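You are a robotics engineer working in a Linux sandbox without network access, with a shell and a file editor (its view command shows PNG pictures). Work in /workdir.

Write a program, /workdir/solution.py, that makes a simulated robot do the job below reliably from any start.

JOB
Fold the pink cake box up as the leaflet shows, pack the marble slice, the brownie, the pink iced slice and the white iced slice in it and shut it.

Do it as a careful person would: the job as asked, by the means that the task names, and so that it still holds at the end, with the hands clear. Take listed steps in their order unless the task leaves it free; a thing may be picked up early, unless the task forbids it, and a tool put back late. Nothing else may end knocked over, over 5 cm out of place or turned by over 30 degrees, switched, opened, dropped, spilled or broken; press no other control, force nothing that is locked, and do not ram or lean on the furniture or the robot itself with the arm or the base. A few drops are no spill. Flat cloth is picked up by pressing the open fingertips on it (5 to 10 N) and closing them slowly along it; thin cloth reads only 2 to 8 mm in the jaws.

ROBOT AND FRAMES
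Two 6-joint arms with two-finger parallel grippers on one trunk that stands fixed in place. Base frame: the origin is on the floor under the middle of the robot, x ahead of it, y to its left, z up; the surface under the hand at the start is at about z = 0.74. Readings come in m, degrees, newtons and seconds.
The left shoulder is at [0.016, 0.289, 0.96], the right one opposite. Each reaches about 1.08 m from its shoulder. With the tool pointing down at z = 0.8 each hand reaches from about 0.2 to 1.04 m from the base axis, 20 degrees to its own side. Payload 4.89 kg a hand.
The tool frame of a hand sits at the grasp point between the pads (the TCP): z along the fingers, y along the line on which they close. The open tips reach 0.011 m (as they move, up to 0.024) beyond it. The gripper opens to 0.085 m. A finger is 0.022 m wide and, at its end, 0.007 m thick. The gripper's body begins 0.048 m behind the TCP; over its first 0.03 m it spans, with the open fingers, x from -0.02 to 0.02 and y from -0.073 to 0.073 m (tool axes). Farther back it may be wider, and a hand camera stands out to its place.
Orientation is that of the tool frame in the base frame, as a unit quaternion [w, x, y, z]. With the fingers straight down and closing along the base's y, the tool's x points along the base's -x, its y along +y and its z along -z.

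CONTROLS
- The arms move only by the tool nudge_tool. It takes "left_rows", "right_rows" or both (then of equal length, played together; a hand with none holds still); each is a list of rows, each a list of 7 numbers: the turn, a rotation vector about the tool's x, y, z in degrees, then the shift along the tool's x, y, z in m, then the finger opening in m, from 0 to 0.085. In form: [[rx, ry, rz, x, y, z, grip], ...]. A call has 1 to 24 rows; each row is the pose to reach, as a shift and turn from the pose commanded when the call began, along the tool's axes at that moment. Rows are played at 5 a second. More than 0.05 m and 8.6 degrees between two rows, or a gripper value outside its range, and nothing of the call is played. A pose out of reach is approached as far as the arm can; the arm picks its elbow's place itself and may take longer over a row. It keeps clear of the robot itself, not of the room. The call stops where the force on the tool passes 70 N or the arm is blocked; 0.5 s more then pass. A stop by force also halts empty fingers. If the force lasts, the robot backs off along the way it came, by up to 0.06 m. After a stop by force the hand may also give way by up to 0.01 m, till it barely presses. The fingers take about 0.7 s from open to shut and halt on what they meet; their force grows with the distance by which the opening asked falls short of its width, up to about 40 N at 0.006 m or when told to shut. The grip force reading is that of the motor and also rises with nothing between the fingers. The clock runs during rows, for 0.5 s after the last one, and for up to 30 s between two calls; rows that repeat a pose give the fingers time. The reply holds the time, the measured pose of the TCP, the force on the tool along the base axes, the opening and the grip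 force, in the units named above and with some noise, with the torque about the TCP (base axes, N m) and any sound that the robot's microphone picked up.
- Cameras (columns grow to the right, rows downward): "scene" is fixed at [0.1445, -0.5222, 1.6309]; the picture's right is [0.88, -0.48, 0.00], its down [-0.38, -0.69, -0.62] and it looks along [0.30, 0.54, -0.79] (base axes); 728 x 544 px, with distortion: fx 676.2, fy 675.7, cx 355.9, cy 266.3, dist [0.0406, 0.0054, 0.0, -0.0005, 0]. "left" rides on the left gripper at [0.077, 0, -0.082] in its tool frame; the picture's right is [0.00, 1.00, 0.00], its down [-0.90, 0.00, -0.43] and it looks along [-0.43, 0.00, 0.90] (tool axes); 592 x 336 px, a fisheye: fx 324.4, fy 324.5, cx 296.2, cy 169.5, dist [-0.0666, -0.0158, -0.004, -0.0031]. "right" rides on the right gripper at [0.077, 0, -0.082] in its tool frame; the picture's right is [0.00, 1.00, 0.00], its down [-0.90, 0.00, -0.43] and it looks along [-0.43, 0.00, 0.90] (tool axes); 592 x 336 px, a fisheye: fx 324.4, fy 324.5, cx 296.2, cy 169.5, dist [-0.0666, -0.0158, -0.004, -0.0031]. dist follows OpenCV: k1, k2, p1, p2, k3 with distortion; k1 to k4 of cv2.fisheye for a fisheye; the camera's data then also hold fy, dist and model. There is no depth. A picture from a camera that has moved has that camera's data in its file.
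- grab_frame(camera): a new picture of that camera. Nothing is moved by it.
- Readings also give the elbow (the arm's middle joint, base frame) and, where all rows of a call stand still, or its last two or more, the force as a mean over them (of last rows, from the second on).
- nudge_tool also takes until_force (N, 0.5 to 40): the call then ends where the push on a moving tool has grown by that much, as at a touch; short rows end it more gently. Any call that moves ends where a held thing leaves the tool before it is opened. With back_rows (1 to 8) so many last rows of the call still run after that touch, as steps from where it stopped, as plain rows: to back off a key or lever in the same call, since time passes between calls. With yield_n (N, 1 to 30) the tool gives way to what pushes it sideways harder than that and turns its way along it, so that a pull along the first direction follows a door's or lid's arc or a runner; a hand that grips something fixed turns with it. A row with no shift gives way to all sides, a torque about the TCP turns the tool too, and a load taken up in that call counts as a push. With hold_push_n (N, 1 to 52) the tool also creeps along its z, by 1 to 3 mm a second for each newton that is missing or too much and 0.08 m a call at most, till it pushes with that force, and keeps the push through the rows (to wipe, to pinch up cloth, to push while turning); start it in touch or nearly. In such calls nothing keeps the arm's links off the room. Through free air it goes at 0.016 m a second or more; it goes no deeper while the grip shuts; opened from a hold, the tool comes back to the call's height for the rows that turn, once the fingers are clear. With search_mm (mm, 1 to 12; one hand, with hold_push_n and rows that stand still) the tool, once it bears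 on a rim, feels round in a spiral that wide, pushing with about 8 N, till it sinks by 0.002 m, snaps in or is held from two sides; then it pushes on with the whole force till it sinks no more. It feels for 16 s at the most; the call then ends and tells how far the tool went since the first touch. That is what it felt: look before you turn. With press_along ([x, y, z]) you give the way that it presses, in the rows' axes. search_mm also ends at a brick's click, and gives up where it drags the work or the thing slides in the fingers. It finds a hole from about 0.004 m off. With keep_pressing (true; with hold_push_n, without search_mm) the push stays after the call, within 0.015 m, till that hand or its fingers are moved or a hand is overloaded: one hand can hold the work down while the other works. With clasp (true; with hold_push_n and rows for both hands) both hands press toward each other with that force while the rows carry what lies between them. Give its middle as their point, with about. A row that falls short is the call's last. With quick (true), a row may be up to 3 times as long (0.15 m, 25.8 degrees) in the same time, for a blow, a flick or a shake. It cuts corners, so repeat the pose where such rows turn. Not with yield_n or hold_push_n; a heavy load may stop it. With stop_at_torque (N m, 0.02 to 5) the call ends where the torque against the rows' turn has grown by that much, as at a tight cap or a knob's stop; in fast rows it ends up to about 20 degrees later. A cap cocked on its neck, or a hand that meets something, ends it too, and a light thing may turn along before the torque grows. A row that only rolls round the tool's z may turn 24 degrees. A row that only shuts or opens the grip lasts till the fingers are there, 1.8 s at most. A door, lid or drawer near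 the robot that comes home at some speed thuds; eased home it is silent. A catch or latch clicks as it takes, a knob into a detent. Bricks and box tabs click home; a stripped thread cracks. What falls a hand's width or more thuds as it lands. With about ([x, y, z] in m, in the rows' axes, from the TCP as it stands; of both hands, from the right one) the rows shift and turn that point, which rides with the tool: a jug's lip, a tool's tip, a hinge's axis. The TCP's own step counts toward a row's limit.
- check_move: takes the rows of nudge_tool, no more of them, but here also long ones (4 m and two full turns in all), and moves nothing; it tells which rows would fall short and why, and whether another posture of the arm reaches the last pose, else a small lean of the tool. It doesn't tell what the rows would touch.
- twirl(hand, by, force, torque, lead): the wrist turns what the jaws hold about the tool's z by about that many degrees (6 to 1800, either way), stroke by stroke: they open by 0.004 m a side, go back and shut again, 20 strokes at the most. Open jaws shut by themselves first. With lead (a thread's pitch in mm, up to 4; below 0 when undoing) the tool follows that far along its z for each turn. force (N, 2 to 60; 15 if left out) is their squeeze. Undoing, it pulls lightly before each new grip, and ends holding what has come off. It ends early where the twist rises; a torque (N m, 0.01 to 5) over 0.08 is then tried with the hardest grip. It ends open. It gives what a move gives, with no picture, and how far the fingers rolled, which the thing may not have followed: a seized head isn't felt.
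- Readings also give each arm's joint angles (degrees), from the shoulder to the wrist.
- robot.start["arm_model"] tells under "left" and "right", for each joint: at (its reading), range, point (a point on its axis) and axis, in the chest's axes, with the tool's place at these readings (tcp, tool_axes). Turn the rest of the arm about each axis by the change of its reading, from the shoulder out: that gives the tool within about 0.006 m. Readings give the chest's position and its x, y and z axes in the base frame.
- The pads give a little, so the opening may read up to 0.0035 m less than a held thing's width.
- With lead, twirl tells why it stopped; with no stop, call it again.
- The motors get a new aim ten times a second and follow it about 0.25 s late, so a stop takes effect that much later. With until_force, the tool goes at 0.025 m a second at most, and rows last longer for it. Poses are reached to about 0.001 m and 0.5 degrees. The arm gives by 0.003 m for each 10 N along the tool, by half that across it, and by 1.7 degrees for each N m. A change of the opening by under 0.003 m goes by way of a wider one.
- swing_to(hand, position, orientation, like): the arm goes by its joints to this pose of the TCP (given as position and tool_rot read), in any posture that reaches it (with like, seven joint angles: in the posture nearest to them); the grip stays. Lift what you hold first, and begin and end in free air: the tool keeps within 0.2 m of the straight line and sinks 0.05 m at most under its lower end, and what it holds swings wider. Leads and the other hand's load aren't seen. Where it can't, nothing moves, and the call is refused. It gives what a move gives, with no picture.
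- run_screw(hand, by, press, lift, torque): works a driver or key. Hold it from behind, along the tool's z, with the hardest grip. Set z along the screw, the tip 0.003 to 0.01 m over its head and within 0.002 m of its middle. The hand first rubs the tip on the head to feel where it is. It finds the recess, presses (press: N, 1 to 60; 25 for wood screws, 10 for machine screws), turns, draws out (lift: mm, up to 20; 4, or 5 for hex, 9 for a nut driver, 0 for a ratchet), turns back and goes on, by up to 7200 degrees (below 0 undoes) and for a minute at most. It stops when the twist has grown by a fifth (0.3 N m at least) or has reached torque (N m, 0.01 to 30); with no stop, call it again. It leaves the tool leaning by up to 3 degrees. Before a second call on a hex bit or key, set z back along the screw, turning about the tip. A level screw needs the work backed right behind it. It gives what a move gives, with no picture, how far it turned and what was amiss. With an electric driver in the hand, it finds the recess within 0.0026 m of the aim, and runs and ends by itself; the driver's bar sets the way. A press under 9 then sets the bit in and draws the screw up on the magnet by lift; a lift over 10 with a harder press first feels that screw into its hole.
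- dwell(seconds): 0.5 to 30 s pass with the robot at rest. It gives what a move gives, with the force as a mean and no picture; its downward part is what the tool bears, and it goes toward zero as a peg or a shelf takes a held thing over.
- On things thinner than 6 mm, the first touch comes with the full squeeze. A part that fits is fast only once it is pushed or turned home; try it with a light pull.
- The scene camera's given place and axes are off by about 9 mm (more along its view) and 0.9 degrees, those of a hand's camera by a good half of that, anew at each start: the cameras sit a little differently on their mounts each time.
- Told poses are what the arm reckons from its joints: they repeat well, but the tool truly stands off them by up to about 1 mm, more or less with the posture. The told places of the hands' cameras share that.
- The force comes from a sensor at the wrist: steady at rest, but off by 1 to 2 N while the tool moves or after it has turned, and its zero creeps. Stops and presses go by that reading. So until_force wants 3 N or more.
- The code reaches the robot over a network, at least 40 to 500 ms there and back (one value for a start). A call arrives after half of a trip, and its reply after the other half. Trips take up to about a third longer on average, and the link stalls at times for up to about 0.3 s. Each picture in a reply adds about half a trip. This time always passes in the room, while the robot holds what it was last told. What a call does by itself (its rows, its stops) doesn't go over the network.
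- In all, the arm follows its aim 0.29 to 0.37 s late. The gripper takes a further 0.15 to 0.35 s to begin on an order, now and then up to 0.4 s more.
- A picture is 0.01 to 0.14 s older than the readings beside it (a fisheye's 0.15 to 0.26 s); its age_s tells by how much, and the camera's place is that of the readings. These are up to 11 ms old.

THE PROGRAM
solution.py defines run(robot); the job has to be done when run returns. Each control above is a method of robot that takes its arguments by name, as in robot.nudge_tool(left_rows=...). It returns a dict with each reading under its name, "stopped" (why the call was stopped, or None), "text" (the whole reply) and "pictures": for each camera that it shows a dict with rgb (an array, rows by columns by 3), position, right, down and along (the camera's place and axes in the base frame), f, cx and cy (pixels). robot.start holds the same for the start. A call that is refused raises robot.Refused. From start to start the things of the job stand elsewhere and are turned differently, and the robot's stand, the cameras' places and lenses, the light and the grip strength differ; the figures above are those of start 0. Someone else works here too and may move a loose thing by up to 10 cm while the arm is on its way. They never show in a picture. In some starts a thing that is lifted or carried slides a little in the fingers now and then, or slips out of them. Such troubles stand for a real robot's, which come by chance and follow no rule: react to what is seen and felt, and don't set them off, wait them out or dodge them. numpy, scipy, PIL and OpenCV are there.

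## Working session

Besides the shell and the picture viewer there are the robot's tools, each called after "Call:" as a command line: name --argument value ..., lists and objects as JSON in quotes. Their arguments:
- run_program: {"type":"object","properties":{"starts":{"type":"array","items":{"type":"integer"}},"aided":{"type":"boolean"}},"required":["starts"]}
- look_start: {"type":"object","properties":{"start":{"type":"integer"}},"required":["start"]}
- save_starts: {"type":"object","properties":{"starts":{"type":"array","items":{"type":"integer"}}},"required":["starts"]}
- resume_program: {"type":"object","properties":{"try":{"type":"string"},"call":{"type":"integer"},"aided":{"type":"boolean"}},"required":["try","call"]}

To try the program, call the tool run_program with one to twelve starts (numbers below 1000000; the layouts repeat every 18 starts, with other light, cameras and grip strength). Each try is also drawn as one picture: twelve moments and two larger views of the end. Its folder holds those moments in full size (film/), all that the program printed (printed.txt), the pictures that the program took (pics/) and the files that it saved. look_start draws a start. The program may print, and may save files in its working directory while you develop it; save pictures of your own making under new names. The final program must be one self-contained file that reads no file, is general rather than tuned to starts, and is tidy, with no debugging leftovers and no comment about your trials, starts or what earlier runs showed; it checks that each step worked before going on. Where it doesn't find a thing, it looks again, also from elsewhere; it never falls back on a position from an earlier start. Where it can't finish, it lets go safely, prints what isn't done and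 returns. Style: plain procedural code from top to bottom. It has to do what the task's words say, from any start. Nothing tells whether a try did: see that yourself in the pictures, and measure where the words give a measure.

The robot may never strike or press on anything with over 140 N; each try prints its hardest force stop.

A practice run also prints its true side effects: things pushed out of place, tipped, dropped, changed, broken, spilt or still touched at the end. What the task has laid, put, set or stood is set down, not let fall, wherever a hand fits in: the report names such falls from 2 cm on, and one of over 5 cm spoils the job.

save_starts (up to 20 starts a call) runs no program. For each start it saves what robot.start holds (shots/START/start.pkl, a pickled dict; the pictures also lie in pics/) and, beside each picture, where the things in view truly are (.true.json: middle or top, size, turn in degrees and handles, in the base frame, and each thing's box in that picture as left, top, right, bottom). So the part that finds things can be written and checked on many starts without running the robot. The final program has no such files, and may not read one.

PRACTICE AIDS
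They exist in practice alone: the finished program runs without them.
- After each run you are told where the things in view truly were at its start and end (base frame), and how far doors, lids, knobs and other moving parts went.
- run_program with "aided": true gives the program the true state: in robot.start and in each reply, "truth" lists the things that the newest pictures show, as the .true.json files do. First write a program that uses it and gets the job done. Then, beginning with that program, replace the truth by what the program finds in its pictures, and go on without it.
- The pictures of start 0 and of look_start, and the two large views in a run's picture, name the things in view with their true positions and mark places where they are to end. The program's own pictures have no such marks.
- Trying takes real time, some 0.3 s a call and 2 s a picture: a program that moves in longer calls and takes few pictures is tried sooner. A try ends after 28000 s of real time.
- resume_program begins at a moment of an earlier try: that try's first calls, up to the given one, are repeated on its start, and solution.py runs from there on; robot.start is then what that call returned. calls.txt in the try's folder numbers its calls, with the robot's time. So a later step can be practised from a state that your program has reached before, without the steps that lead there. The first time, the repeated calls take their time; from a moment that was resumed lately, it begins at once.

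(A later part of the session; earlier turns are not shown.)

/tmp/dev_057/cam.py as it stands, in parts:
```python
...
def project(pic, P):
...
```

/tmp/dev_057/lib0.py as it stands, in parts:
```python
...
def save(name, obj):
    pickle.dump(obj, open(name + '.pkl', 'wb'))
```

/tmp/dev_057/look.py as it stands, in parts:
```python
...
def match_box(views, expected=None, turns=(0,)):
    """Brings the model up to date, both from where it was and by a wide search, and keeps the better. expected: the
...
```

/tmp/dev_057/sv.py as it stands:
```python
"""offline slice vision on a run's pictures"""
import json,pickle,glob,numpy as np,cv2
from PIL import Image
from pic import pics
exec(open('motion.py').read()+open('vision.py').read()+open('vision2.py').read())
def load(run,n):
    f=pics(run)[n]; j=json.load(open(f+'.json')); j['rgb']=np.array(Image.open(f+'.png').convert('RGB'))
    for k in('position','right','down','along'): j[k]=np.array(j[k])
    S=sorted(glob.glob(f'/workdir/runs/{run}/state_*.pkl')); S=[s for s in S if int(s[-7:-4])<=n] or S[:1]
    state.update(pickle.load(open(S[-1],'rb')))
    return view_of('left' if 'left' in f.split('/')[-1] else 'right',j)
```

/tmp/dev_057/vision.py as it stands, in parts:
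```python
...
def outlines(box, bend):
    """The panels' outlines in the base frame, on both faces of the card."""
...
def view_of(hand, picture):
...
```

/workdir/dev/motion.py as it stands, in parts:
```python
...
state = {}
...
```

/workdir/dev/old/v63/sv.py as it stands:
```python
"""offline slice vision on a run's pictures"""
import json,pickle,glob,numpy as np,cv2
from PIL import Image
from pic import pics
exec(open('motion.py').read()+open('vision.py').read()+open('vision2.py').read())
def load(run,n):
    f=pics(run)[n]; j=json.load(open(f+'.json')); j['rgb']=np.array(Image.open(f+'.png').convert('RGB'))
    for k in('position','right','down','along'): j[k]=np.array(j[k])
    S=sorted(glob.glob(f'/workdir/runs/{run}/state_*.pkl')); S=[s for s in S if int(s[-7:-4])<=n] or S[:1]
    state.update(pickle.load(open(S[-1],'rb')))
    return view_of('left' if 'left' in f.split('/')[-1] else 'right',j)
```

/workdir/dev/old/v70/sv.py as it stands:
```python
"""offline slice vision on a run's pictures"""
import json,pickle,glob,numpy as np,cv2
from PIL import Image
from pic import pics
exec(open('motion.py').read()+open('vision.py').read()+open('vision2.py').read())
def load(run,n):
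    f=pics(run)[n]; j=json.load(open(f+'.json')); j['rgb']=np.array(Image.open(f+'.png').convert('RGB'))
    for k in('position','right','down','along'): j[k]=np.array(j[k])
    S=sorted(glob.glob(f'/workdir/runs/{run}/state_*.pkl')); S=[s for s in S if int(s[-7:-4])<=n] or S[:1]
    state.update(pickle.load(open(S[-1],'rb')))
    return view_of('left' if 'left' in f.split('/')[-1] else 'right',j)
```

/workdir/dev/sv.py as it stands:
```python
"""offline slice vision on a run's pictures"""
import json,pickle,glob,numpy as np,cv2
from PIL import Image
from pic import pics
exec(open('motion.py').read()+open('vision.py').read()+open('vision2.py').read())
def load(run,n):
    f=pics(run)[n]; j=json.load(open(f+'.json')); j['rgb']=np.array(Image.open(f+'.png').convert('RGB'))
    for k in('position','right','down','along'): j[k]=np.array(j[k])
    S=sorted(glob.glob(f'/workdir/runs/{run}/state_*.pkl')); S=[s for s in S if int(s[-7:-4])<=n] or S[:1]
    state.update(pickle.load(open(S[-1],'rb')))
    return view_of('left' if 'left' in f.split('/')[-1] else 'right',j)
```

```bash
cd /workdir/dev; sed -n 55,150p fold.py; cat lg.sh res.py dbg.py
```

```text
        attempt(carry_box if "front wall" in state["fixed"] else slide_blank)
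        inspect()
    raise Trouble("the box could not be brought to its place")


def hold(hand, place, force=HOLD_FORCE):
    """Pins the box to the table at place(), while the other hand watches that the box has not been moved."""
    for _ in range(4):
        bring_to_place()
        pose = place()
        go(hand, *way_over(hand, raised(pose, 0.09), 0.2 if state["bend"]["back wall"] > 15 else 0.09))
        if box_stayed(OTHER[hand]):
            go(hand, shifted(pose, UP * 0.012), pose)
            press_down(hand, force)
            if box_stayed(OTHER[hand]):
                return
        inspect()
    raise Trouble("the box could not be held")


def hold_flat(hand, spot, lean):
    hold(hand, lambda: pressing_pose(hand, spot, None, lean, 0.001))


def take(hand, place):
    for _ in range(4):
        bring_to_place()
        if pinch(hand, place()):
            return
        inspect()
    raise Trouble("the box could not be taken hold of")


def peel(hand, hinge, out, length, yaw=None):
    """Raises a flat panel by friction: the fingertip is pushed against its edge and follows the edge's arc."""
    hinge, out = np.array([*hinge, 0.0]), np.array([*out, 0.0])
    lean = -out[:2] * 1.5
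    beside = hinge + out * (length + TIP_HALF_WIDTH + 0.005)
    go(hand, *way_over(hand, tool(hand, beside + UP * 0.003, yaw, lean)))
    go(hand, tool(hand, beside - UP * 0.003, yaw, lean), step=0.001, until_force=3.5)
    go(hand, shifted(state["aim"][hand], -UP * 0.0003))
    press(hand, -out, 10)
    felt = (in_box(measured(hand)[0] + measured(hand)[1][:, 2] * tip_reach(0)) - hinge) @ out - length - TIP_HALF_WIDTH + 0.0005
    state["box"] = state["box"] + box_axes() @ out * np.clip(felt, -0.004, 0.004)
    start, radius = state["aim"][hand], length - 0.0035
    go(hand, *[shifted(start, box_axes() @ (out * radius * (cos(a) - 1) + UP * radius * sin(a)))
               for a in (3, 7, 12, 20, 28, 36, 45)])
    clear = hinge + out * (length + TIP_HALF_WIDTH + 0.0085)
    go(hand, tool(hand, clear + UP * 0.032, yaw), tool(hand, clear + UP * 0.004, yaw))


def crease(hand, name, hinge, out, length, angle, seconds):
    """Pushes a panel over to angle with the fingers' narrow side, holds it there and lets it back."""
    def at(a):
        if a <= 90:
            reach, height = length * cos(a), max(0.004, length * sin(a) - 0.012 + 0.005 * a / 90)
        else:
            reach, height = (length - 0.007) * cos(a), (length - 0.007) * sin(a) + 0.002 * sin(a - 90)
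        return tool(hand, (*np.array(hinge) + np.array(out) * (reach + TIP_HALF_WIDTH), height))

    start = max(15, state["bend"][name] - 25)
    if start > 15:
        go(hand, *way_over(hand, at(start)))
    else:
        peel(hand, hinge, out, length)
    go(hand, *[at(a) for a in np.linspace(start, angle, int((angle - start) / 11) + 2)])
    wait(seconds)
    go(hand, *[at(a) for a in np.linspace(angle, 70, 5)[1:]], raised(at(60), length + 0.023))


def fold_side(hand, extra):
    s = SIDE[hand]
    hold_flat(OTHER[hand], (0, -s * 0.04), (0, -s * 25))
    crease(hand, hand + " side", (0, s * HALF_WIDTH), (0, s), WALL, 142 + extra, 6)


def fold_ear(hand, end, angle, seconds):
    """Swings an ear in, past its place, and lets it back. end: 1 at the back, -1 at the front. The finger slides up on
    the way, which keeps the ear's tip off the floor."""
    s = SIDE[hand]

    def at(a, height=None):
        height = height or np.interp(a, (30, 105), (0.022, 0.036))
        hinge = np.array([end * EAR_HINGE, s * (HALF_WIDTH + np.interp(a, (90, 150), (0.003, 0.009))), height])
        along, outer = np.array([end * cos(a), -s * sin(a), 0]), np.array([end * sin(a), s * cos(a), 0])
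        radius = np.interp(a, (0, 90, 150), (0.048, 0.036, 0.038))
        return tool(hand, hinge + along * radius + outer * (TIP_HALF_WIDTH * abs(cos(a)) + 0.016 * abs(sin(a))))

    go(hand, *way_over(hand, at(-18), 0.08), *[at(a) for a in (*np.linspace(0, 75, 6), *np.linspace(90, angle, 5))])
    wait(seconds)
    go(hand, *[at(a, 0.037) for a in np.linspace(angle, 60, 7)[1:]], raised(at(60, 0.037), 0.08))


def fold_ears(hand, extra):
    s = SIDE[hand]
    hold_flat(OTHER[hand], (0, -s * 0.04), (0, -s * 25))
#!/bin/bash
# lg.sh RUN from to [width]
awk -v a=$2 -v b=$3 '$1+0>0{n=$1+0} n>=a&&n<=b' /workdir/runs/$1/log.txt | grep -v -E ' pic (left|right) \|$|SAVED' | sed -E 's/ (fw|wt|iw|ls|rs|lfe|rfe|lbe|rbe)=-?[0-9]+(\([^)]*\))?//g' | cut -c1-${4:-170}
"""res.py 'plan' run:call ... builds a solution.py that carries on from saved states (development only)."""
import sys,pickle,base64,os
S={}
for a in sys.argv[2:]:
    run,n=a.split(':'); n=int(n); t=float([l for l in open(f'/workdir/runs/{run}/calls.txt') if l.split()[0]==str(n)][0].split()[1])
    st=pickle.load(open(f'/workdir/runs/{run}/state_{n:03d}.pkl','rb')); st['heard']=''; S[t]=(n,st)
plan='\n'.join('        '+l for l in sys.argv[1].split('\n'))
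open('/workdir/dev/_res.py','w').write(f'''
import base64
def run(robot):
    S = pickle.loads(base64.b64decode({base64.b64encode(pickle.dumps(S))!r}))
    n, st = S[min(S, key=lambda t: abs(t - robot.start['clock']))]; CALLS[0] = n
    state.clear(); state.update(st); state['robot'] = Wrap(robot); wait(0.5)
    try:
{plan}
    except Trouble as trouble:
        print('Not done:', trouble)
''')
os.system('cd /workdir/dev; ./b.sh dbg.py _res.py')


import sys, pickle
MOCK = False
TR, CALLS, LOG = {}, [0], []
def ab(n):
    n = n.replace('pink cake box ', '').replace('lid wing', 'wing').replace('lid flap', 'flap')
    return ''.join(w[0] for w in n.split()) if ' ' in n else n
def log(*a):
    if not MOCK:
        with open('log.txt', 'a') as f: f.write(' '.join(str(x) for x in a).replace(', ', ',') + '\n')
def where():
    f, names = sys._getframe(2), []
    while f:
        if f.f_code.co_name not in ('go', 'move', 'g', 'wait', 'run', 'real_run', 'press', 'picture', '<listcomp>', 'look_from', 'fold', 'attempt', 'fold_box', 'pack_box', 'wrapped') and f.f_globals is globals(): names.append(f.f_code.co_name)
        f = f.f_back
    return '/'.join(names[::-1][-2:])
LAST = {}
def truth_line(r, all_=False):
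    s = ''
    for t in sorted(r.get('truth') or [], key=lambda t: t['name']):
        TR[t['name']] = t; n = t['name']
        if 'now' in t: v = '%.0f' % (t['now'] + 0.01)
        elif 'centre' in t and 'leaflet' not in n and 'crock' not in n:
            v = '%s/%.0f/t%.0f' % (np.round(in_box(np.array(t['centre'])) * 1000).astype(int).tolist(), (t['yaw'] + 180 - state['box'][2]) % 180 - 90, t['tilt'])
        else: continue
        key = v if 'now' in t else (tuple(t['centre']), t['yaw'], t['tilt'])
        if LAST.get(n, '0') != key: s += ' %s=%s' % ('box' if n == 'pink cake box' else ab(n), v)
        LAST[n] = key
    return s
class Wrap:
    def __init__(s, robot): s.robot = robot
    def __getattr__(s, k):
        f = getattr(s.robot, k)
        if k not in ('nudge_tool', 'dwell', 'grab_frame'): return f
        def g(**a):
            CALLS[0] += 1; w = where()
            if MOCK: s.robot.tag = w
            r = f(**a)
            if MOCK: return r
            t = '%d %s' % (CALLS[0], w)
            if k == 'grab_frame': t += ' pic ' + a['camera']
            else:
                t += ' t%.0f%s' % (r['clock'], ' STOP(%s)' % r['stopped'][11:90].replace('(right hand)','').replace('(left hand)','')[:50] if r['stopped'] else '')
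                for h in HANDS:
                    F = box_axes().T @ np.array(r[h + '_ft_force'])
                    if h + '_rows' in a:
                        q = r[h + '_tool_rot']; R = Rotation.from_quat([*q[1:], q[0]]).as_matrix(); gw = r[h + '_gripper_width']
                        t += ' %s%s g%.1f' % (h[0].upper(), np.round(in_box(np.array(r[h + '_position']) + R[:, 2] * tip_reach(min(gw, 0.085))) * 1000, 1).tolist(), gw * 1000)
                        if r[h + '_grip_force'] > 3 and gw > 0.002: t += '/%.0fN' % r[h + '_grip_force']
                    if np.abs(F).max() > 2.5: t += ' F%s%s' % (h[0], np.round(F).astype(int).tolist())
                if r['right_grip_force'] > 3 and r['right_gripper_width'] > 0.03:
                    q = r['right_tool_rot']; R = Rotation.from_quat([*q[1:], q[0]]).as_matrix()
                    for T in r.get('truth') or []:
                        d = R.T @ (np.array(T.get('centre', [9, 9, 9])) - r['right_position'])
                        if T['name'] in SLICES and np.linalg.norm(d) < 0.04: t += ' HELD%s' % np.round(d * 1000).astype(int).tolist()
                t += ''.join(' <%s>' % l[:70] for l in r['text'].split('\n') if l and not l.startswith(('clock', 'left', 'right', 'chest', 'truth', 'stops so far', 'stopped')) and 'as was asked' not in l)
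            log(t + ' |' + truth_line(r))
            return r
        return g
def traced(name, after):
    f = globals()[name]
    def wrapped(*a, **k):
        r = f(*a, **k); after(r, *a, **k); return r
    globals()[name] = wrapped
def after_match(r, views, unsure=(), turns=None):
    unsure = unsure or ()
    T = {ab(n): t['now'] for n, t in TR.items() if 'now' in t}
    e = np.round(in_box(np.array(TR['pink cake box']['centre']))[:2] * 1000, 1).tolist() if 'pink cake box' in TR else ''
    log('   MATCH', len(views), r, FITS[-2:], np.round(state['box'], 4).tolist(), 'true at', e, ' '.join('%s=%.0f(%s)' % (ab(n), a, '%.0f' % T[ab(n)] if ab(n) in T else '?') for n, a in state['bend'].items() if abs(a) > 1 or n in unsure) if len(views) > 1 else '')
def after_slice(r, view, name, near, reach):
    T = TR.get(name)
    log('   SLICE', name, reach, None if r is None else np.round(r, 3).tolist(), 'err', np.round(np.r_[(r[:2] - T['centre'][:2]) * 1000, (r[2] - T['yaw']) % 180 - 90], 1).tolist() if T and r is not None else '')
def after_inspect(r, *a):
    if not MOCK:
        pickle.dump({k: v for k, v in state.items() if k not in ('robot', 'reply')}, open('state_%03d.pkl' % CALLS[0], 'wb')); log('   SAVED', CALLS[0])
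FITS = []
traced('fit_box', lambda r, *a: FITS.append(r)); traced('match_box', after_match); traced('find_slice', after_slice); traced('inspect', after_inspect)
real_run = run
def run(robot):
    real_run(Wrap(robot))
```

```bash
cd /workdir; ls; ls -d */071* 2>/dev/null; d=$(ls -d */071_start43); ls $d $d/film; ls $d/pics | tr '\n' ' '; sed -n 130,150p $d/calls.txt | cut -c1-300
```

```text
dev
pics
runs
shots
solution.py
start0
w
runs/071_start41
runs/071_start42
runs/071_start43
runs/071_start44
runs/071_start45
runs/071_start46
runs/071_start43:
calls.txt
film
film.png
log.txt
pics
printed.txt
solution.py
state_031.pkl
state_040.pkl
state_058.pkl
state_076.pkl
state_092.pkl
state_108.pkl
state_147.pkl
state_153.pkl
state_159.pkl
state_165.pkl
state_171.pkl
state_177.pkl
state_183.pkl

runs/071_start43/film:
00_0s.png
01_23s.png
02_42s.png
03_69s.png
04_92s.png
05_112s.png
06_137s.png
07_164s.png
08_199s.png
09_252s.png
10_298s.png
11_332s.png
000_left.json 000_left.png 000_right.json 000_right.png 000_scene.json 000_scene.png 003_left.json 003_left.png 004_right.json 004_right.png 008_right.json 008_right.png 012_left.json 012_left.png 013_right.json 013_right.png 017_left.json 017_left.png 018_right.json 018_right.png 021_left.json 021_left.png 022_right.json 022_right.png 026_left.json 026_left.png 027_right.json 027_right.png 030_left.json 030_left.png 031_right.json 031_right.png 036_left.json 036_left.png 037_right.json 037_right.png 039_left.json 039_left.png 047_left.json 047_left.png 048_right.json 048_right.png 050_left.json 050_left.png 054_left.json 054_left.png 070_left.json 070_left.png 071_right.json 071_right.png 073_right.json 073_right.png 077_right.json 077_right.png 092_left.json 092_left.png 094_right.json 094_right.png 096_left.json 096_left.png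 100_left.json 100_left.png 113_left.json 113_left.png 114_right.json 114_right.png 116_right.json 116_right.png 119_right.json 119_right.png 132_left.json 132_left.png 133_right.json 133_right.png 135_right.json 135_right.png 138_right.json 138_right.png 176_left.json 176_left.png 177_right.json 177_right.png 180_left.json 180_left.png 183_left.json 183_left.png 184_right.json 184_right.png 186_left.json 186_left.png 189_left.json 189_left.png 190_right.json 190_right.png 193_left.json 193_left.png 196_left.json 196_left.png 197_right.json 197_right.png 199_left.json 199_left.png 202_left.json 202_left.png 203_right.json 203_right.png 205_left.json 205_left.png 209_left.json 209_left.png 210_right.json 210_right.png 212_left.json 212_left.png 215_left.json 215_left.png 216_right.json 216_right.png 130 246.8 s nudge_tool
131 248.7 s nudge_tool
132 250.0 s nudge_tool
133 252.1 s nudge_tool
134 253.7 s nudge_tool
135 257.8 s nudge_tool
136 260.1 s nudge_tool
137 263.0 s nudge_tool
138 265.3 s nudge_tool
139 266.6 s nudge_tool
140 269.1 s nudge_tool
141 270.4 s nudge_tool
142 272.7 s nudge_tool
143 274.2 s nudge_tool
144 277.7 s nudge_tool
145 278.9 s dwell
146 279.0 s grab_frame
147 279.4 s grab_frame
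148 282.5 s nudge_tool
149 282.7 s grab_frame
150 285.3 s nudge_tool
```

```bash
cd /workdir/dev; for s in 41 42 44 45 46; do echo == $s; grep -E 'roll_front|latch_front' ../runs/071_start$s/log.txt | tail -n 13 | cut -c1-170; done; grep -E '^1(3[2-9]|4[0-7]) ' ../runs/071_start43/log.txt | cut -c1-250;  grep -E 'MATCH 2' ../runs/071_start43/log.txt | sed -n 5,9p | cut -c1-300
```

```text
== 41
130 fold_front/roll_front t237 Fl[0,1,29] R[-50.4,0.4,31.7] g30.5 Fr[4,1,2] |
131 fold_front/roll_front t239 Fl[0,1,29] R[-53.7,0.6,27.4] g23.5/3N Fr[1,1,6] |
132 fold_front/roll_front t241 STOP(row 2 : the held thing left the tool; the commande) Fl[0,1,29] R[-57.6,-0.0,20.5] g15.1 Fr[3,1,0] |
133 fold_front/roll_front t242 Fl[0,1,29] R[-57.7,-0.0,20.6] g14.9 Fr[3,0,0] |
134 fold_front/roll_front t244 Fl[0,1,29] R[-62.1,0.5,14.3] g6.0/42N Fr[3,1,3] |
135 fold_front/latch_front t248 L[-61.1,78.2,61.7] g0.0 Fl[3,3,1] Fr[0,1,7] |
136 latch_front/press_down t250 L[-60.9,78.5,57.2] g0.0 Fl[2,3,11] Fr[1,1,5] |
137 fold_front/latch_front t253 Fl[2,2,11] R[-62.4,0.5,14.3] g10.1 |
138 latch_front/press_down t255 L[-60.1,78.4,55.7] g0.0 Fl[2,2,23] |
139 fold_front/latch_front t257 Fl[1,2,23] R[-62.6,0.6,14.2] g6.5/43N Fr[1,1,7] |
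140 latch_front/press_down t259 L[-59.7,78.5,55.3] g0.0 Fl[-2,0,44] Fr[1,2,7] |
141 fold_front/latch_front t262 Fl[0,2,46] R[-62.5,0.4,14.6] g25.2 <heard: click,click> |
142 fold_front/latch_front t265 L[-1.4,172.9,107.4] g0.0 |
== 42
139 fold_front/roll_front t256 Fl[-2,0,30] R[-51.3,0.1,32.8] g29.2 Fr[3,0,1] |
140 fold_front/roll_front t258 Fl[-1,0,30] R[-53.8,-0.0,27.2] g22.9 Fr[2,-1,5] |
141 fold_front/roll_front t260 STOP(row 2 : the held thing left the tool; the commande) Fl[-2,0,30] R[-58.2,-0.6,20.7] g14.7 Fr[3,-1,0] |
142 fold_front/roll_front t261 Fl[-2,0,30] R[-58.2,-0.5,20.7] g14.7 Fr[3,-2,0] |
143 fold_front/roll_front t264 Fl[-2,0,30] R[-62.2,0.4,15.2] g6.1/28N Fr[2,-2,4] |
144 fold_front/latch_front t268 L[-61.3,78.1,60.2] g0.0 Fr[2,-2,6] |
145 latch_front/press_down t270 L[-61.4,78.2,57.4] g0.0 Fl[-2,-3,11] Fr[2,0,4] |
146 fold_front/latch_front t272 Fl[-2,-3,11] R[-62.1,0.5,12.6] g10.5 Fr[3,-1,1] |
147 latch_front/press_down t274 L[-60.6,78.4,55.8] g0.0 Fl[-3,-3,26] Fr[3,-1,-1] |
148 fold_front/latch_front t276 Fl[-3,-3,25] R[-62.0,0.3,12.6] g6.3/29N Fr[5,1,0] |
149 latch_front/press_down t279 L[-60.1,78.3,55.0] g0.0 Fl[-6,-5,45] Fr[6,3,0] |
150 fold_front/latch_front t281 Fl[-4,-6,44] R[-62.0,0.3,12.6] g25.2 <heard: click,click> |
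151 fold_front/latch_front t285 L[-1.8,171.4,109.0] g0.0 |
== 44
130 fold_front/roll_front t228 Fl[-3,2,29] R[-51.6,0.3,40.7] g34.0 Fr[1,2,5] |
131 fold_front/roll_front t230 Fl[-1,2,28] R[-53.3,0.6,35.8] g23.9/11N Fr[-9,-1,11] |
132 fold_front/roll_front t231 Fl[-2,2,29] R[-53.8,-0.2,28.4] g23.2/3N Fr[0,1,9] |
133 fold_front/roll_front t233 Fl[-2,1,28] R[-60.6,-0.2,22.2] g8.8/10N Fr[-5,1,6] |
134 fold_front/roll_front t234 Fl[-2,1,30] R[-62.1,-0.0,14.7] g6.0/40N Fr[3,1,6] |
135 fold_front/latch_front t238 L[-61.6,79.1,60.0] g0.0 Fl[-5,0,0] Fr[1,1,7] |
136 latch_front/press_down t240 L[-61.2,79.1,57.0] g0.0 Fl[-8,-1,13] Fr[2,2,4] |
137 fold_front/latch_front t243 Fl[-6,-1,11] R[-62.2,0.7,14.4] g9.9 |
138 latch_front/press_down t245 L[-60.2,79.1,55.5] g0.0 Fl[-6,-3,24] |
139 fold_front/latch_front t246 Fl[-5,-3,22] R[-62.0,0.7,13.8] g6.4/40N Fr[2,5,4] |
140 latch_front/press_down t248 L[-59.6,79.1,55.1] g0.0 Fl[-8,-2,44] Fr[2,6,5] |
141 fold_front/latch_front t251 Fl[-8,-2,46] R[-61.8,0.7,14.2] g25.2 <heard: click,click> |
142 fold_front/latch_front t255 L[-2.5,171.7,106.5] g0.0 |
== 45
130 fold_front/roll_front t227 Fl[-1,2,30] R[-51.0,-0.2,31.8] g30.0 |
131 fold_front/roll_front t229 STOP(row 2 : the held thing left the tool; the commande) Fl[-1,2,30] R[-53.8,0.0,25.7] g23.2 |
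132 fold_front/roll_front t230 Fl[-1,2,29] R[-53.9,0.0,25.6] g22.8 |
133 fold_front/roll_front t231 Fl[-1,2,29] R[-57.4,0.1,22.0] g15.6/6N Fr[3,-3,3] |
134 fold_front/roll_front t233 Fl[-1,2,29] R[-61.9,0.3,19.5] g6.0/25N Fr[-1,-4,16] |
135 fold_front/latch_front t237 L[-62.1,78.6,60.3] g0.0 Fl[1,2,4] Fr[-1,-4,16] |
136 latch_front/press_down t239 L[-62.1,78.6,57.1] g0.0 Fl[0,2,11] Fr[0,-3,15] |
137 fold_front/latch_front t243 Fl[-1,2,12] R[-62.7,0.8,20.5] g10.4 |
138 latch_front/press_down t245 L[-61.2,78.9,55.5] g0.0 Fl[-3,0,23] |
139 fold_front/latch_front t246 Fl[-1,3,22] R[-62.4,0.8,16.5] g6.4/25N Fr[-3,-4,23] |
140 latch_front/press_down t248 L[-60.5,79.0,54.3] g0.0 Fl[-5,1,47] Fr[-1,-3,21] <heard: click,click> |
141 fold_front/latch_front t252 Fl[-5,0,47] R[-61.3,1.1,16.1] g25.6 |
142 fold_front/latch_front t255 L[-2.1,172.4,108.9] g0.0 |
== 46
130 fold_front/roll_front t244 Fl[-1,2,30] R[-50.5,-0.3,30.7] g30.4 Fr[3,1,0] |
131 fold_front/roll_front t246 Fl[-1,1,30] R[-54.0,-0.1,25.7] g23.2 Fr[1,0,4] |
132 fold_front/roll_front t247 STOP(row 2 : the held thing left the tool; the commande) Fl[-1,1,30] R[-56.7,0.1,21.6] g18.2/7N |
133 fold_front/roll_front t248 Fl[-1,2,30] R[-57.6,0.0,21.4] g15.6/4N |
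134 fold_front/roll_front t250 Fl[0,2,29] R[-62.2,0.4,17.8] g6.5/6N Fr[-4,-1,6] |
135 fold_front/latch_front t255 L[-61.8,77.9,59.2] g0.0 Fl[-5,2,1] Fr[0,0,5] |
136 latch_front/press_down t257 L[-61.6,78.1,57.5] g0.0 Fl[-6,1,11] Fr[-1,0,6] |
137 fold_front/latch_front t260 Fl[-6,1,11] R[-60.7,1.0,17.7] g10.3 |
138 latch_front/press_down t262 L[-60.5,77.9,55.8] g0.0 Fl[-9,0,23] |
139 fold_front/latch_front t264 Fl[-9,0,23] R[-60.9,-0.6,13.5] g6.5/24N Fr[5,4,5] |
140 latch_front/press_down t266 L[-60.4,78.1,54.9] g0.0 Fl[-9,-3,47] Fr[5,5,1] <heard: click,click> |
141 fold_front/latch_front t268 Fl[-8,-2,47] R[-61.6,-0.3,12.8] g25.5 |
142 fold_front/latch_front t272 L[-2.1,172.0,107.5] g0.0 |
132 fold_front/roll_front t250 Fl[-2,1,31] R[-53.6,-0.4,29.1] g24.9/10N Fr[-2,-1,9] |
133 fold_front/roll_front t252 Fl[-2,1,31] R[-58.1,-0.2,23.0] g15.1/3N Fr[-3,0,5] |
134 fold_front/roll_front t254 Fl[-2,1,30] R[-62.3,-0.1,19.1] g6.1/37N Fr[-3,-3,14] |
135 fold_front/latch_front t258 L[-61.6,78.9,59.4] g0.0 Fl[-1,-3,-1] Fr[-4,-2,16] |
136 latch_front/press_down t260 L[-61.6,79.1,56.5] g0.0 Fl[-3,-3,13] Fr[-3,-3,14] |
137 fold_front/latch_front t263 Fl[-3,-4,10] R[-61.9,0.1,19.0] g9.9 |
138 latch_front/press_down t265 L[-60.6,78.9,55.4] g0.0 Fl[-3,-4,24] |
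139 fold_front/latch_front t267 STOP(row 3 : the force on the tool passed its limit at ) Fl[-3,-4,5] R[-61.3,0.3,14.9] g6.4/37N |
140 let_go/release t269 L[-60.5,116.8,114.4] g20.0 Fl[0,-3,-2] |
141 lock_front/let_go t270 L[-61.3,117.4,199.7] g20.0 Fl[0,-3,-2] |
142 let_go/release t273 Fl[-1,-3,-2] R[-61.3,0.3,84.2] g20.3 |
143 lock_front/let_go t274 Fl[0,-3,-2] R[-62.0,0.1,200.1] g20.9 |
144 lock_front/inspect t278 L[49.3,101.0,250.6] g85.3 R[49.4,-99.7,250.3] g85.3 <heard: thud> |
145 lock_front/inspect t279 |
146 lock_front/inspect pic left |
147 lock_front/inspect pic right |
   MATCH 2 True [597,594] [0.5363,0.1504,-0.8228] true at  ls=84(?) lfe=80(?) lbe=96(?) rs=85(?)
   MATCH 2 True [534,534] [0.5373,0.1507,-0.9048] true at  ls=84(?) lfe=80(?) lbe=96(?) rs=86(?) rfe=80(?) rbe=106(?)
   MATCH 2 True [640,722] [0.5223,0.1171,3.1115] true at  fw=38(?) wt=82(?) iw=29(?) ls=84(?) lfe=80(?) lbe=95(?) rs=86(?) rfe=79(?) rbe=107(?)
   MATCH 2 True [739,742] [0.5229,0.1175,3.0365] true at  fw=39(?) wt=79(?) iw=32(?) ls=85(?) lfe=80(?) lbe=93(?) rs=86(?) rfe=79(?) rbe=109(?)
   MATCH 2 True [743,743] [0.5228,0.1173,3.0386] true at  fw=39(?) wt=79(?) iw=33(?) ls=84(?) lfe=80(?) lbe=90(?) rs=85(?) rfe=79(?) rbe=110(?)
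```

View /workdir/runs/071_start43/film/09_252s.png

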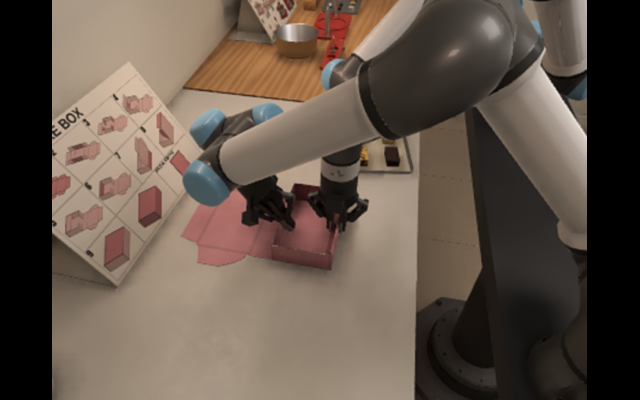

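View /workdir/runs/071_start43/pics/177_right.png

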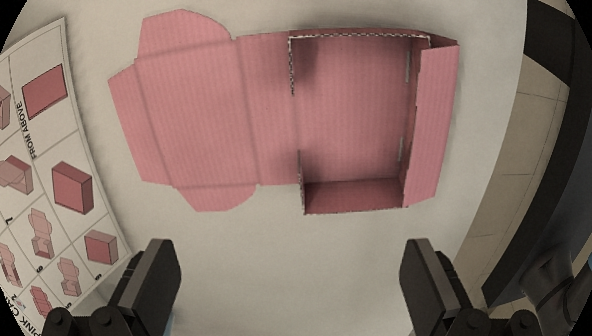

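```bash
cd /workdir/dev; cat vision.py; cat ../runs/071_start43/printed.txt; sed -n 139p ../runs/071_start43/calls.txt
```

```text
def panel(parent, hinge, out, corners):
    """A panel of the flat blank: what it hangs on, a point and the axis of its crease, and points along its outline."""
    corners = np.array([(*corner, 0.0) for corner in corners + corners[:1]])
    outline, along = [], []
    for a, b in zip(corners, corners[1:]):
        count = int(np.linalg.norm(b - a) / 0.005) + 1
        outline += [a + (b - a) * k / count for k in range(count)]
        along += [k > 0 for k in range(count)]
    return dict(parent=parent, hinge=np.array([*hinge, 0.0]), axis=np.cross([*out, 0.0], UP), outline=np.array(outline),
                along=np.array(along))


def strip(parent, near, far, half_width, far_half_width=None):
    far_half_width = far_half_width or half_width
    return panel(parent, (near, 0), (np.sign(far - near), 0),
                 [(near, half_width), (far, far_half_width), (far, -far_half_width), (near, -half_width)])


def blank():
    top = -HALF_DEPTH - WALL
    inner = [(top - WALL_TOP, 0.0935), (-0.1732, 0.0912), (-0.1732, 0.071), (-0.1753, 0.068), (-0.1753, 0.037), (-0.1732, 0.034)]
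    panels = {"base": strip(None, -HALF_DEPTH, HALF_DEPTH, HALF_WIDTH),
              "front wall": strip("base", -HALF_DEPTH, top, HALF_WIDTH),
              "wall top": strip("front wall", top, top - WALL_TOP, LID_HALF_WIDTH),
              "inner wall": panel("wall top", (top - WALL_TOP, 0), (-1, 0), inner + [(u, -v) for u, v in inner[::-1]]),
              "back wall": strip("base", HALF_DEPTH, LID_HINGE, HALF_WIDTH),
              "lid": strip("back wall", LID_HINGE, FLAP_HINGE, LID_HALF_WIDTH),
              "flap": strip("lid", FLAP_HINGE, FLAP_HINGE + FLAP, 0.088, 0.0765)}
    side = [(-EAR_HINGE, HALF_WIDTH), (-EAR_HINGE, HALF_WIDTH + WALL), (EAR_HINGE, HALF_WIDTH + WALL), (EAR_HINGE, HALF_WIDTH)]
    wing = [(0.1225, LID_HALF_WIDTH), (0.124, 0.1015), (0.128, 0.108), (0.1345, 0.1152), (0.141, 0.1207), (0.1535, 0.1287),
            (0.1725, 0.1377), (0.2165, 0.1377), (0.2335, LID_HALF_WIDTH)]
    for hand, s in SIDE.items():
        panels[hand + " side"] = panel("base", (0, s * HALF_WIDTH), (0, s), [(u, s * v) for u, v in side])
        panels[hand + " wing"] = panel("lid", (0, s * LID_HALF_WIDTH), (0, s), [(u, s * v) for u, v in wing])
        for name, end in END.items():
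            tip = EAR_HINGE + EAR[name]
            ear = [(EAR_HINGE, 0.098), (tip, 0.098), (tip, 0.137), (tip - 0.0205, 0.1469), (EAR_HINGE, 0.1469)]
            panels[f"{hand} {name} ear"] = panel(hand + " side", (end * EAR_HINGE, 0), (end, 0), [(end * u, s * v) for u, v in ear])
    return panels


PANELS = blank()
SPLITS = np.cumsum([len(part["outline"]) for part in PANELS.values()])[:-1]
ALONG = np.concatenate([part["along"] for part in PANELS.values()])
CREASED = np.concatenate([np.any([np.abs(np.cross(part["outline"] - other["hinge"], other["axis"])[:, 2]) < 1e-6
                                  for other in PANELS.values() if other is part or other["parent"] == name], axis=0)
                          for name, part in PANELS.items()])


def panel_frames(box, bend):
    """For each panel, the turn and shift that take it from the flat blank to where it stands in the base frame."""
    frames = {None: (turn(UP, box[2]), np.array([box[0], box[1], TABLE + CARD / 2]))}
    for name, part in PANELS.items():
        (rot, shift), fold = frames[part["parent"]], turn(part["axis"], bend[name])
        frames[name] = rot @ fold, shift + rot @ (part["hinge"] - fold @ part["hinge"])
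    return frames


def outlines(box, bend):
    """The panels' outlines in the base frame, on both faces of the card."""
    frames, points = panel_frames(box, bend), []
    for name, part in PANELS.items():
        rot, shift = frames[name]
        points.append(part["outline"] @ rot.T + shift + np.multiply.outer([[-CARD / 2], [CARD / 2]], rot[:, 2]))
    return np.concatenate(points, axis=1)


def view_of(hand, picture):
    view = dict(picture, hand=hand, sway=np.zeros(6), axes=np.array([picture["right"], picture["down"], picture["along"]]))
    smooth = cv2.GaussianBlur(picture["rgb"].astype(np.float32), (0, 0), 0.8)
    view["pink"] = np.log(smooth + 4) @ PINKNESS
    view["light"] = smooth[..., 1] / np.percentile(smooth[..., 1], 85)
    view["vote"] = np.where(view["pink"] > PINK, 1.0 * (view["light"] > 0.15), -1.0 * (view["light"] > 0.45)).astype(np.float32)
    return view


def project(view, points):
    """Pixels of points (base frame) in a hand camera's fisheye picture."""
    mount = state["mount"][view["hand"]] + view["sway"]
    seen = (points - view["position"]) @ (cv2.Rodrigues(mount[3:])[0] @ view["axes"]).T + mount[:3]
    off = np.hypot(seen[..., 0], seen[..., 1]) + 1e-9
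    angle = np.arctan2(off, seen[..., 2])
    near = np.minimum(angle, 1.2)
    radius = near * np.polyval([*view["dist"][::-1], 1], near ** 2) + angle - near
    return seen[..., :2] * (radius / off)[..., None] * (view["f"], view["fy"]) + (view["cx"], view["cy"])


def sample(image, pixels):
    pixels = pixels.astype(np.float32)
    return cv2.remap(image, pixels[..., 0], pixels[..., 1], cv2.INTER_LINEAR)


def shadow(view, pixels):
    """The part of the picture that the outlines cover."""
    mask = np.zeros(view["pink"].shape, np.uint8)
    for face in pixels:
        for polygon in np.split(np.round(face * 8).astype(np.int32), SPLITS):
            cv2.fillPoly(mask, [polygon], 1, shift=3)
    return mask


def stray_pink(view):
    """How much pink adjoins the model outside its outline, as a share of the model's area."""
    mask = shadow(view, project(view, outlines(state["box"], state["bend"])))
    patches = cv2.connectedComponents(np.uint8(view["vote"] > 0) | mask)[1]
    outside = np.isin(patches, patches[mask > 0]) & (cv2.dilate(mask, np.ones((7, 7))) == 0)
    return outside.sum() / max(mask.sum(), 1)


def climb(score, start, steps, rounds=5):
    """Pattern search for the best score."""
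    best, value = np.array(start, float), score(start)
    for moves in (np.diag(steps) / 2 ** k for k in range(rounds)):
        for _ in range(8):
            before = value
            for step in (*moves, *-moves):
                tried = score(best + step)
                if tried > value:
                    best, value = best + step, tried
            if value == before:
                break
    return best, value


def find_edges(view, points, reach):
    """Looks across the box's expected outline for the step from pink to the table. Gives the points that have one, the
    face of each (cut edges are not pink, so there it is the nearer face), the outward normals and the pixels found."""
    pixels = project(view, points)
    mask = shadow(view, pixels)
    normal = (np.roll(pixels[0], -1, axis=0) - np.roll(pixels[0], 1, axis=0))[:, ::-1] * (1, -1)
    normal[SPLITS - 1], normal[-1] = normal[SPLITS - 2], normal[-2]
    normal /= np.linalg.norm(normal, axis=1, keepdims=True) + 1e-9
    covered = sample(mask, pixels.mean(axis=0)[:, None] + normal[:, None] * np.array([-5, -3, 3, 5])[:, None])
    normal[covered[:, 2] > 0] *= -1
    index = np.flatnonzero(ALONG & (covered[:, 0] == covered[:, 1]) & (covered[:, 2] == covered[:, 3]) & (covered[:, 1] != covered[:, 2]))
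    if not len(index):
        return index, index, normal[index], normal[index]
    face = np.where(CREASED, (pixels * normal).sum(axis=2).argmax(axis=0),
                    np.linalg.norm(points - view["position"], axis=2).argmin(axis=0))[index]
    normal, start = normal[index], pixels[face, index]
    offsets = np.arange(-reach - 3, reach + 3.1, 0.5)
    lines = start[:, None] + normal[:, None] * offsets[:, None]
    pink, light, rows = sample(view["pink"], lines), sample(view["light"], lines), np.arange(len(index))
    at = (pink[:, 4:-8] + pink[:, 2:-10] - pink[:, 8:-4] - pink[:, 10:-2]).argmax(axis=1) + 6
    window = pink[rows[:, None], at[:, None] + np.arange(-6, 7)]
    inner, outer = window[:, :2].mean(axis=1), window[:, -2:].mean(axis=1)
    share = np.clip((window - outer[:, None]) / (inner - outer + 1e-6)[:, None], 0, 1)
    found = start + normal * (offsets[at] + (share.sum(axis=1) - 6.5) / 2)[:, None]
    good = (inner - outer > 0.2) & (outer < PINK) & (light[rows, at + 6] > 0.4) & (light[rows, at - 6] > 0.15)
    return index[good], face[good], normal[good], found[good]


def fit_box(views, loose, learn=False):
    """Fits the box's place and the loose panels' angles to the pink outline. loose gives for each panel how far its
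    angle may be from what is expected. With learn the cameras' mounts are fitted too, and each view may sway a little
    by itself. Tells how many points of the outline agree."""
    cameras = [*state["mount"].values(), *[view["sway"] for view in views]] if learn else []
    start = np.concatenate([state["box"], [state["bend"][name] for name in loose], *cameras])
    play = np.repeat([0.003, 0.004] * len(HANDS) + [0.0005, 0.0012] * len(views), 3)
    doubt = np.array([0.05, 0.05, 20, *loose.values(), *play])[:len(start)]

    def posed(off):
        values = start + off * doubt
        state["box"] = values[:3]
        state["bend"].update(zip(loose, values[3:]))
        for camera, value in zip(cameras, values[3 + len(loose):].reshape(-1, 6)):
            camera[:] = value
        return outlines(state["box"], state["bend"])

    def misfit(off):
        points = posed(off)
        return np.concatenate([((project(view, points[face, index]) - found) * normal).sum(axis=1)
                               for view, (index, face, normal, found) in zip(views, edges)] + [off * 0.7])

    off = np.zeros(len(start))
    for reach in (14, 7, 4, 3):
        edges = [find_edges(view, posed(off), reach) for view in views]
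        off = least_squares(misfit, off, loss="cauchy", f_scale=reach / 5, diff_step=1e-4, max_nfev=12).x
    return int((np.abs(misfit(off)[:-len(off)]) < 1.2).sum())


def search_box(views, loose, turns):
    """Moves the model until it covers the most pink and the least table."""
    def score(values):
        points = outlines(values[:3], {**state["bend"], **dict(zip(loose, values[3:]))})[1:]
        off = (values[3:] - expected) / list(loose.values())
        return sum((view["vote"] * shadow(view, project(view, points))).sum() for view in views) - 8 * off @ off

    expected = np.array([state["bend"][name] for name in loose])
    starts = [np.concatenate([state["box"] + (0, 0, degrees), expected]) for degrees in turns]
    best = max((climb(score, start, [0.024, 0.024, 12, *loose.values()]) for start in starts), key=lambda found: found[1])[0]
    state["box"] = best[:3]
    state["bend"].update(zip(loose, best[3:]))
Stopped: the box could not be brought to its place. Not done: fold the box, pack the slices, shut the box.
139 266.6 s nudge_tool
```

View /workdir/runs/071_start43/pics/180_left.png

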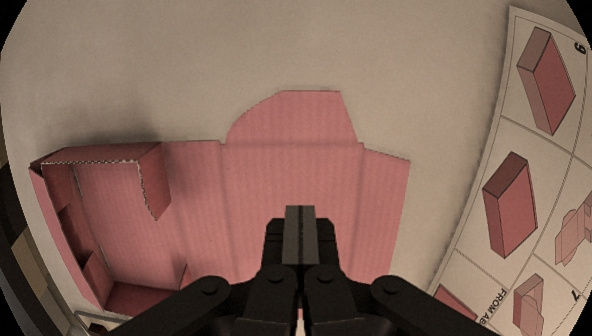

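```bash
cd /workdir/dev; cat chk.py | head -40; cat > ov.py <<'EOF'
import sys,pickle,json,numpy as np,cv2
sys.path.insert(0,'/workdir'); import solution as S
from PIL import Image
def load(run,n):
    hand='left' if 'left' in n else 'right'
    j=json.load(open(f'/workdir/runs/{run}/pics/{n}.json')); j={k:(np.array(v) if isinstance(v,list) else v) for k,v in j.items()}
    j['rgb']=np.array(Image.open(f'/workdir/runs/{run}/pics/{n}.png').convert('RGB'))
    return S.view_of(hand,j)
def draw(v,col=(0,255,0),im=None):
    im=cv2.resize(v['rgb'],None,fx=2,fy=2) if im is None else im
    for p in S.project(v,S.outlines(S.state['box'],S.state['bend']))[1]:
        if np.isfinite(p).all(): cv2.circle(im,(int(p[0]*2+.5),int(p[1]*2+.5)),1,col,-1)
    return im
if __name__=='__main__':
    S.MOCK=True
    run='071_start43'
    S.state.update(pickle.load(open(f'/workdir/runs/{run}/state_147.pkl','rb')))
    print(S.state['box'],S.state['bend'])
    V=[load(run,n) for n in ('176_left','177_right','180_left')]
    ims=[draw(v) for v in V]
    S.state['fixed']=set(S.PANELS); print(S.match_box(V[2:]),S.state['box'])
    draw(V[2],(0,0,255),ims[2])
    Image.fromarray(np.vstack(ims)).save('/workdir/w/ov.png')
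EOF
python3 ov.py
```

```text
"""chk.py RUN STATEFILE letter x y call...: shows rectified pictures and likeness maps of a run."""
import sys,glob,os
from sv import *
run,name=sys.argv[1],[n for n in SLICES if n[0]==sys.argv[3]][0]; c=np.array([float(sys.argv[4]),float(sys.argv[5])])
state.update(pickle.load(open(f'/workdir/runs/{sys.argv[2]}','rb')))
calls=[int(l.split()[0]) for l in open(f'/workdir/runs/{run}/calls.txt') if 'grab_frame' in l]
F=sorted(glob.glob(f'/workdir/runs/{run}/pics/*.png'),key=lambda f:int(os.path.basename(f).split('_')[0])); F=[f for f in F if not os.path.basename(f).startswith('000')]
P=dict(zip(calls[::-1],F[::-1])); ims=[]
for n in map(int,sys.argv[6:]):
    f=P[n][:-4]; j=json.load(open(f+'.json')); j['rgb']=np.array(Image.open(f+'.png').convert('RGB'))
    for k in('position','right','down','along'): j[k]=np.array(j[k])
    v=view_of('right',j); co=c-.1; K=likeness_to(name,v); A=lambda im,h:np.nan_to_num(from_above(v,im,co,(.2,.2),TRAY_FLOOR+h,.001))[:200,:200]
    ims.append(np.vstack([np.uint8(A(v['rgb'].astype(np.float32),.023)),np.uint8(255*np.dstack([np.minimum(A(st,h),A(K[2],.004)) for st,h in((K[0],.023),(K[1],.034),(K[1],.023))]))]))
    print(n,f[-10:],find_slice(v,name,c,0.04))
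cv2.imwrite('/tmp/m.png',np.hstack(ims)[...,::-1])
[0.52232142 0.11713123 3.11148521] {'base': 0.0, 'front wall': np.float64(37.54803903905608), 'wall top': np.float64(82.33061047519914), 'inner wall': np.float64(29.48685292828779), 'back wall': 0.0, 'lid': 0.0, 'flap': 0.0, 'left side': np.float64(84.04417795182223), 'left wing': 0.0, 'left front ear': np.float64(79.99598921886108), 'left back ear': np.float64(95.35698411776778), 'right side': np.float64(85.7766168728254), 'right wing': 0.0, 'right front ear': np.float64(79.41226400651001), 'right back ear': np.float64(107.09088083516927)}
True [0.51455917 0.11653469 3.17442367]
```

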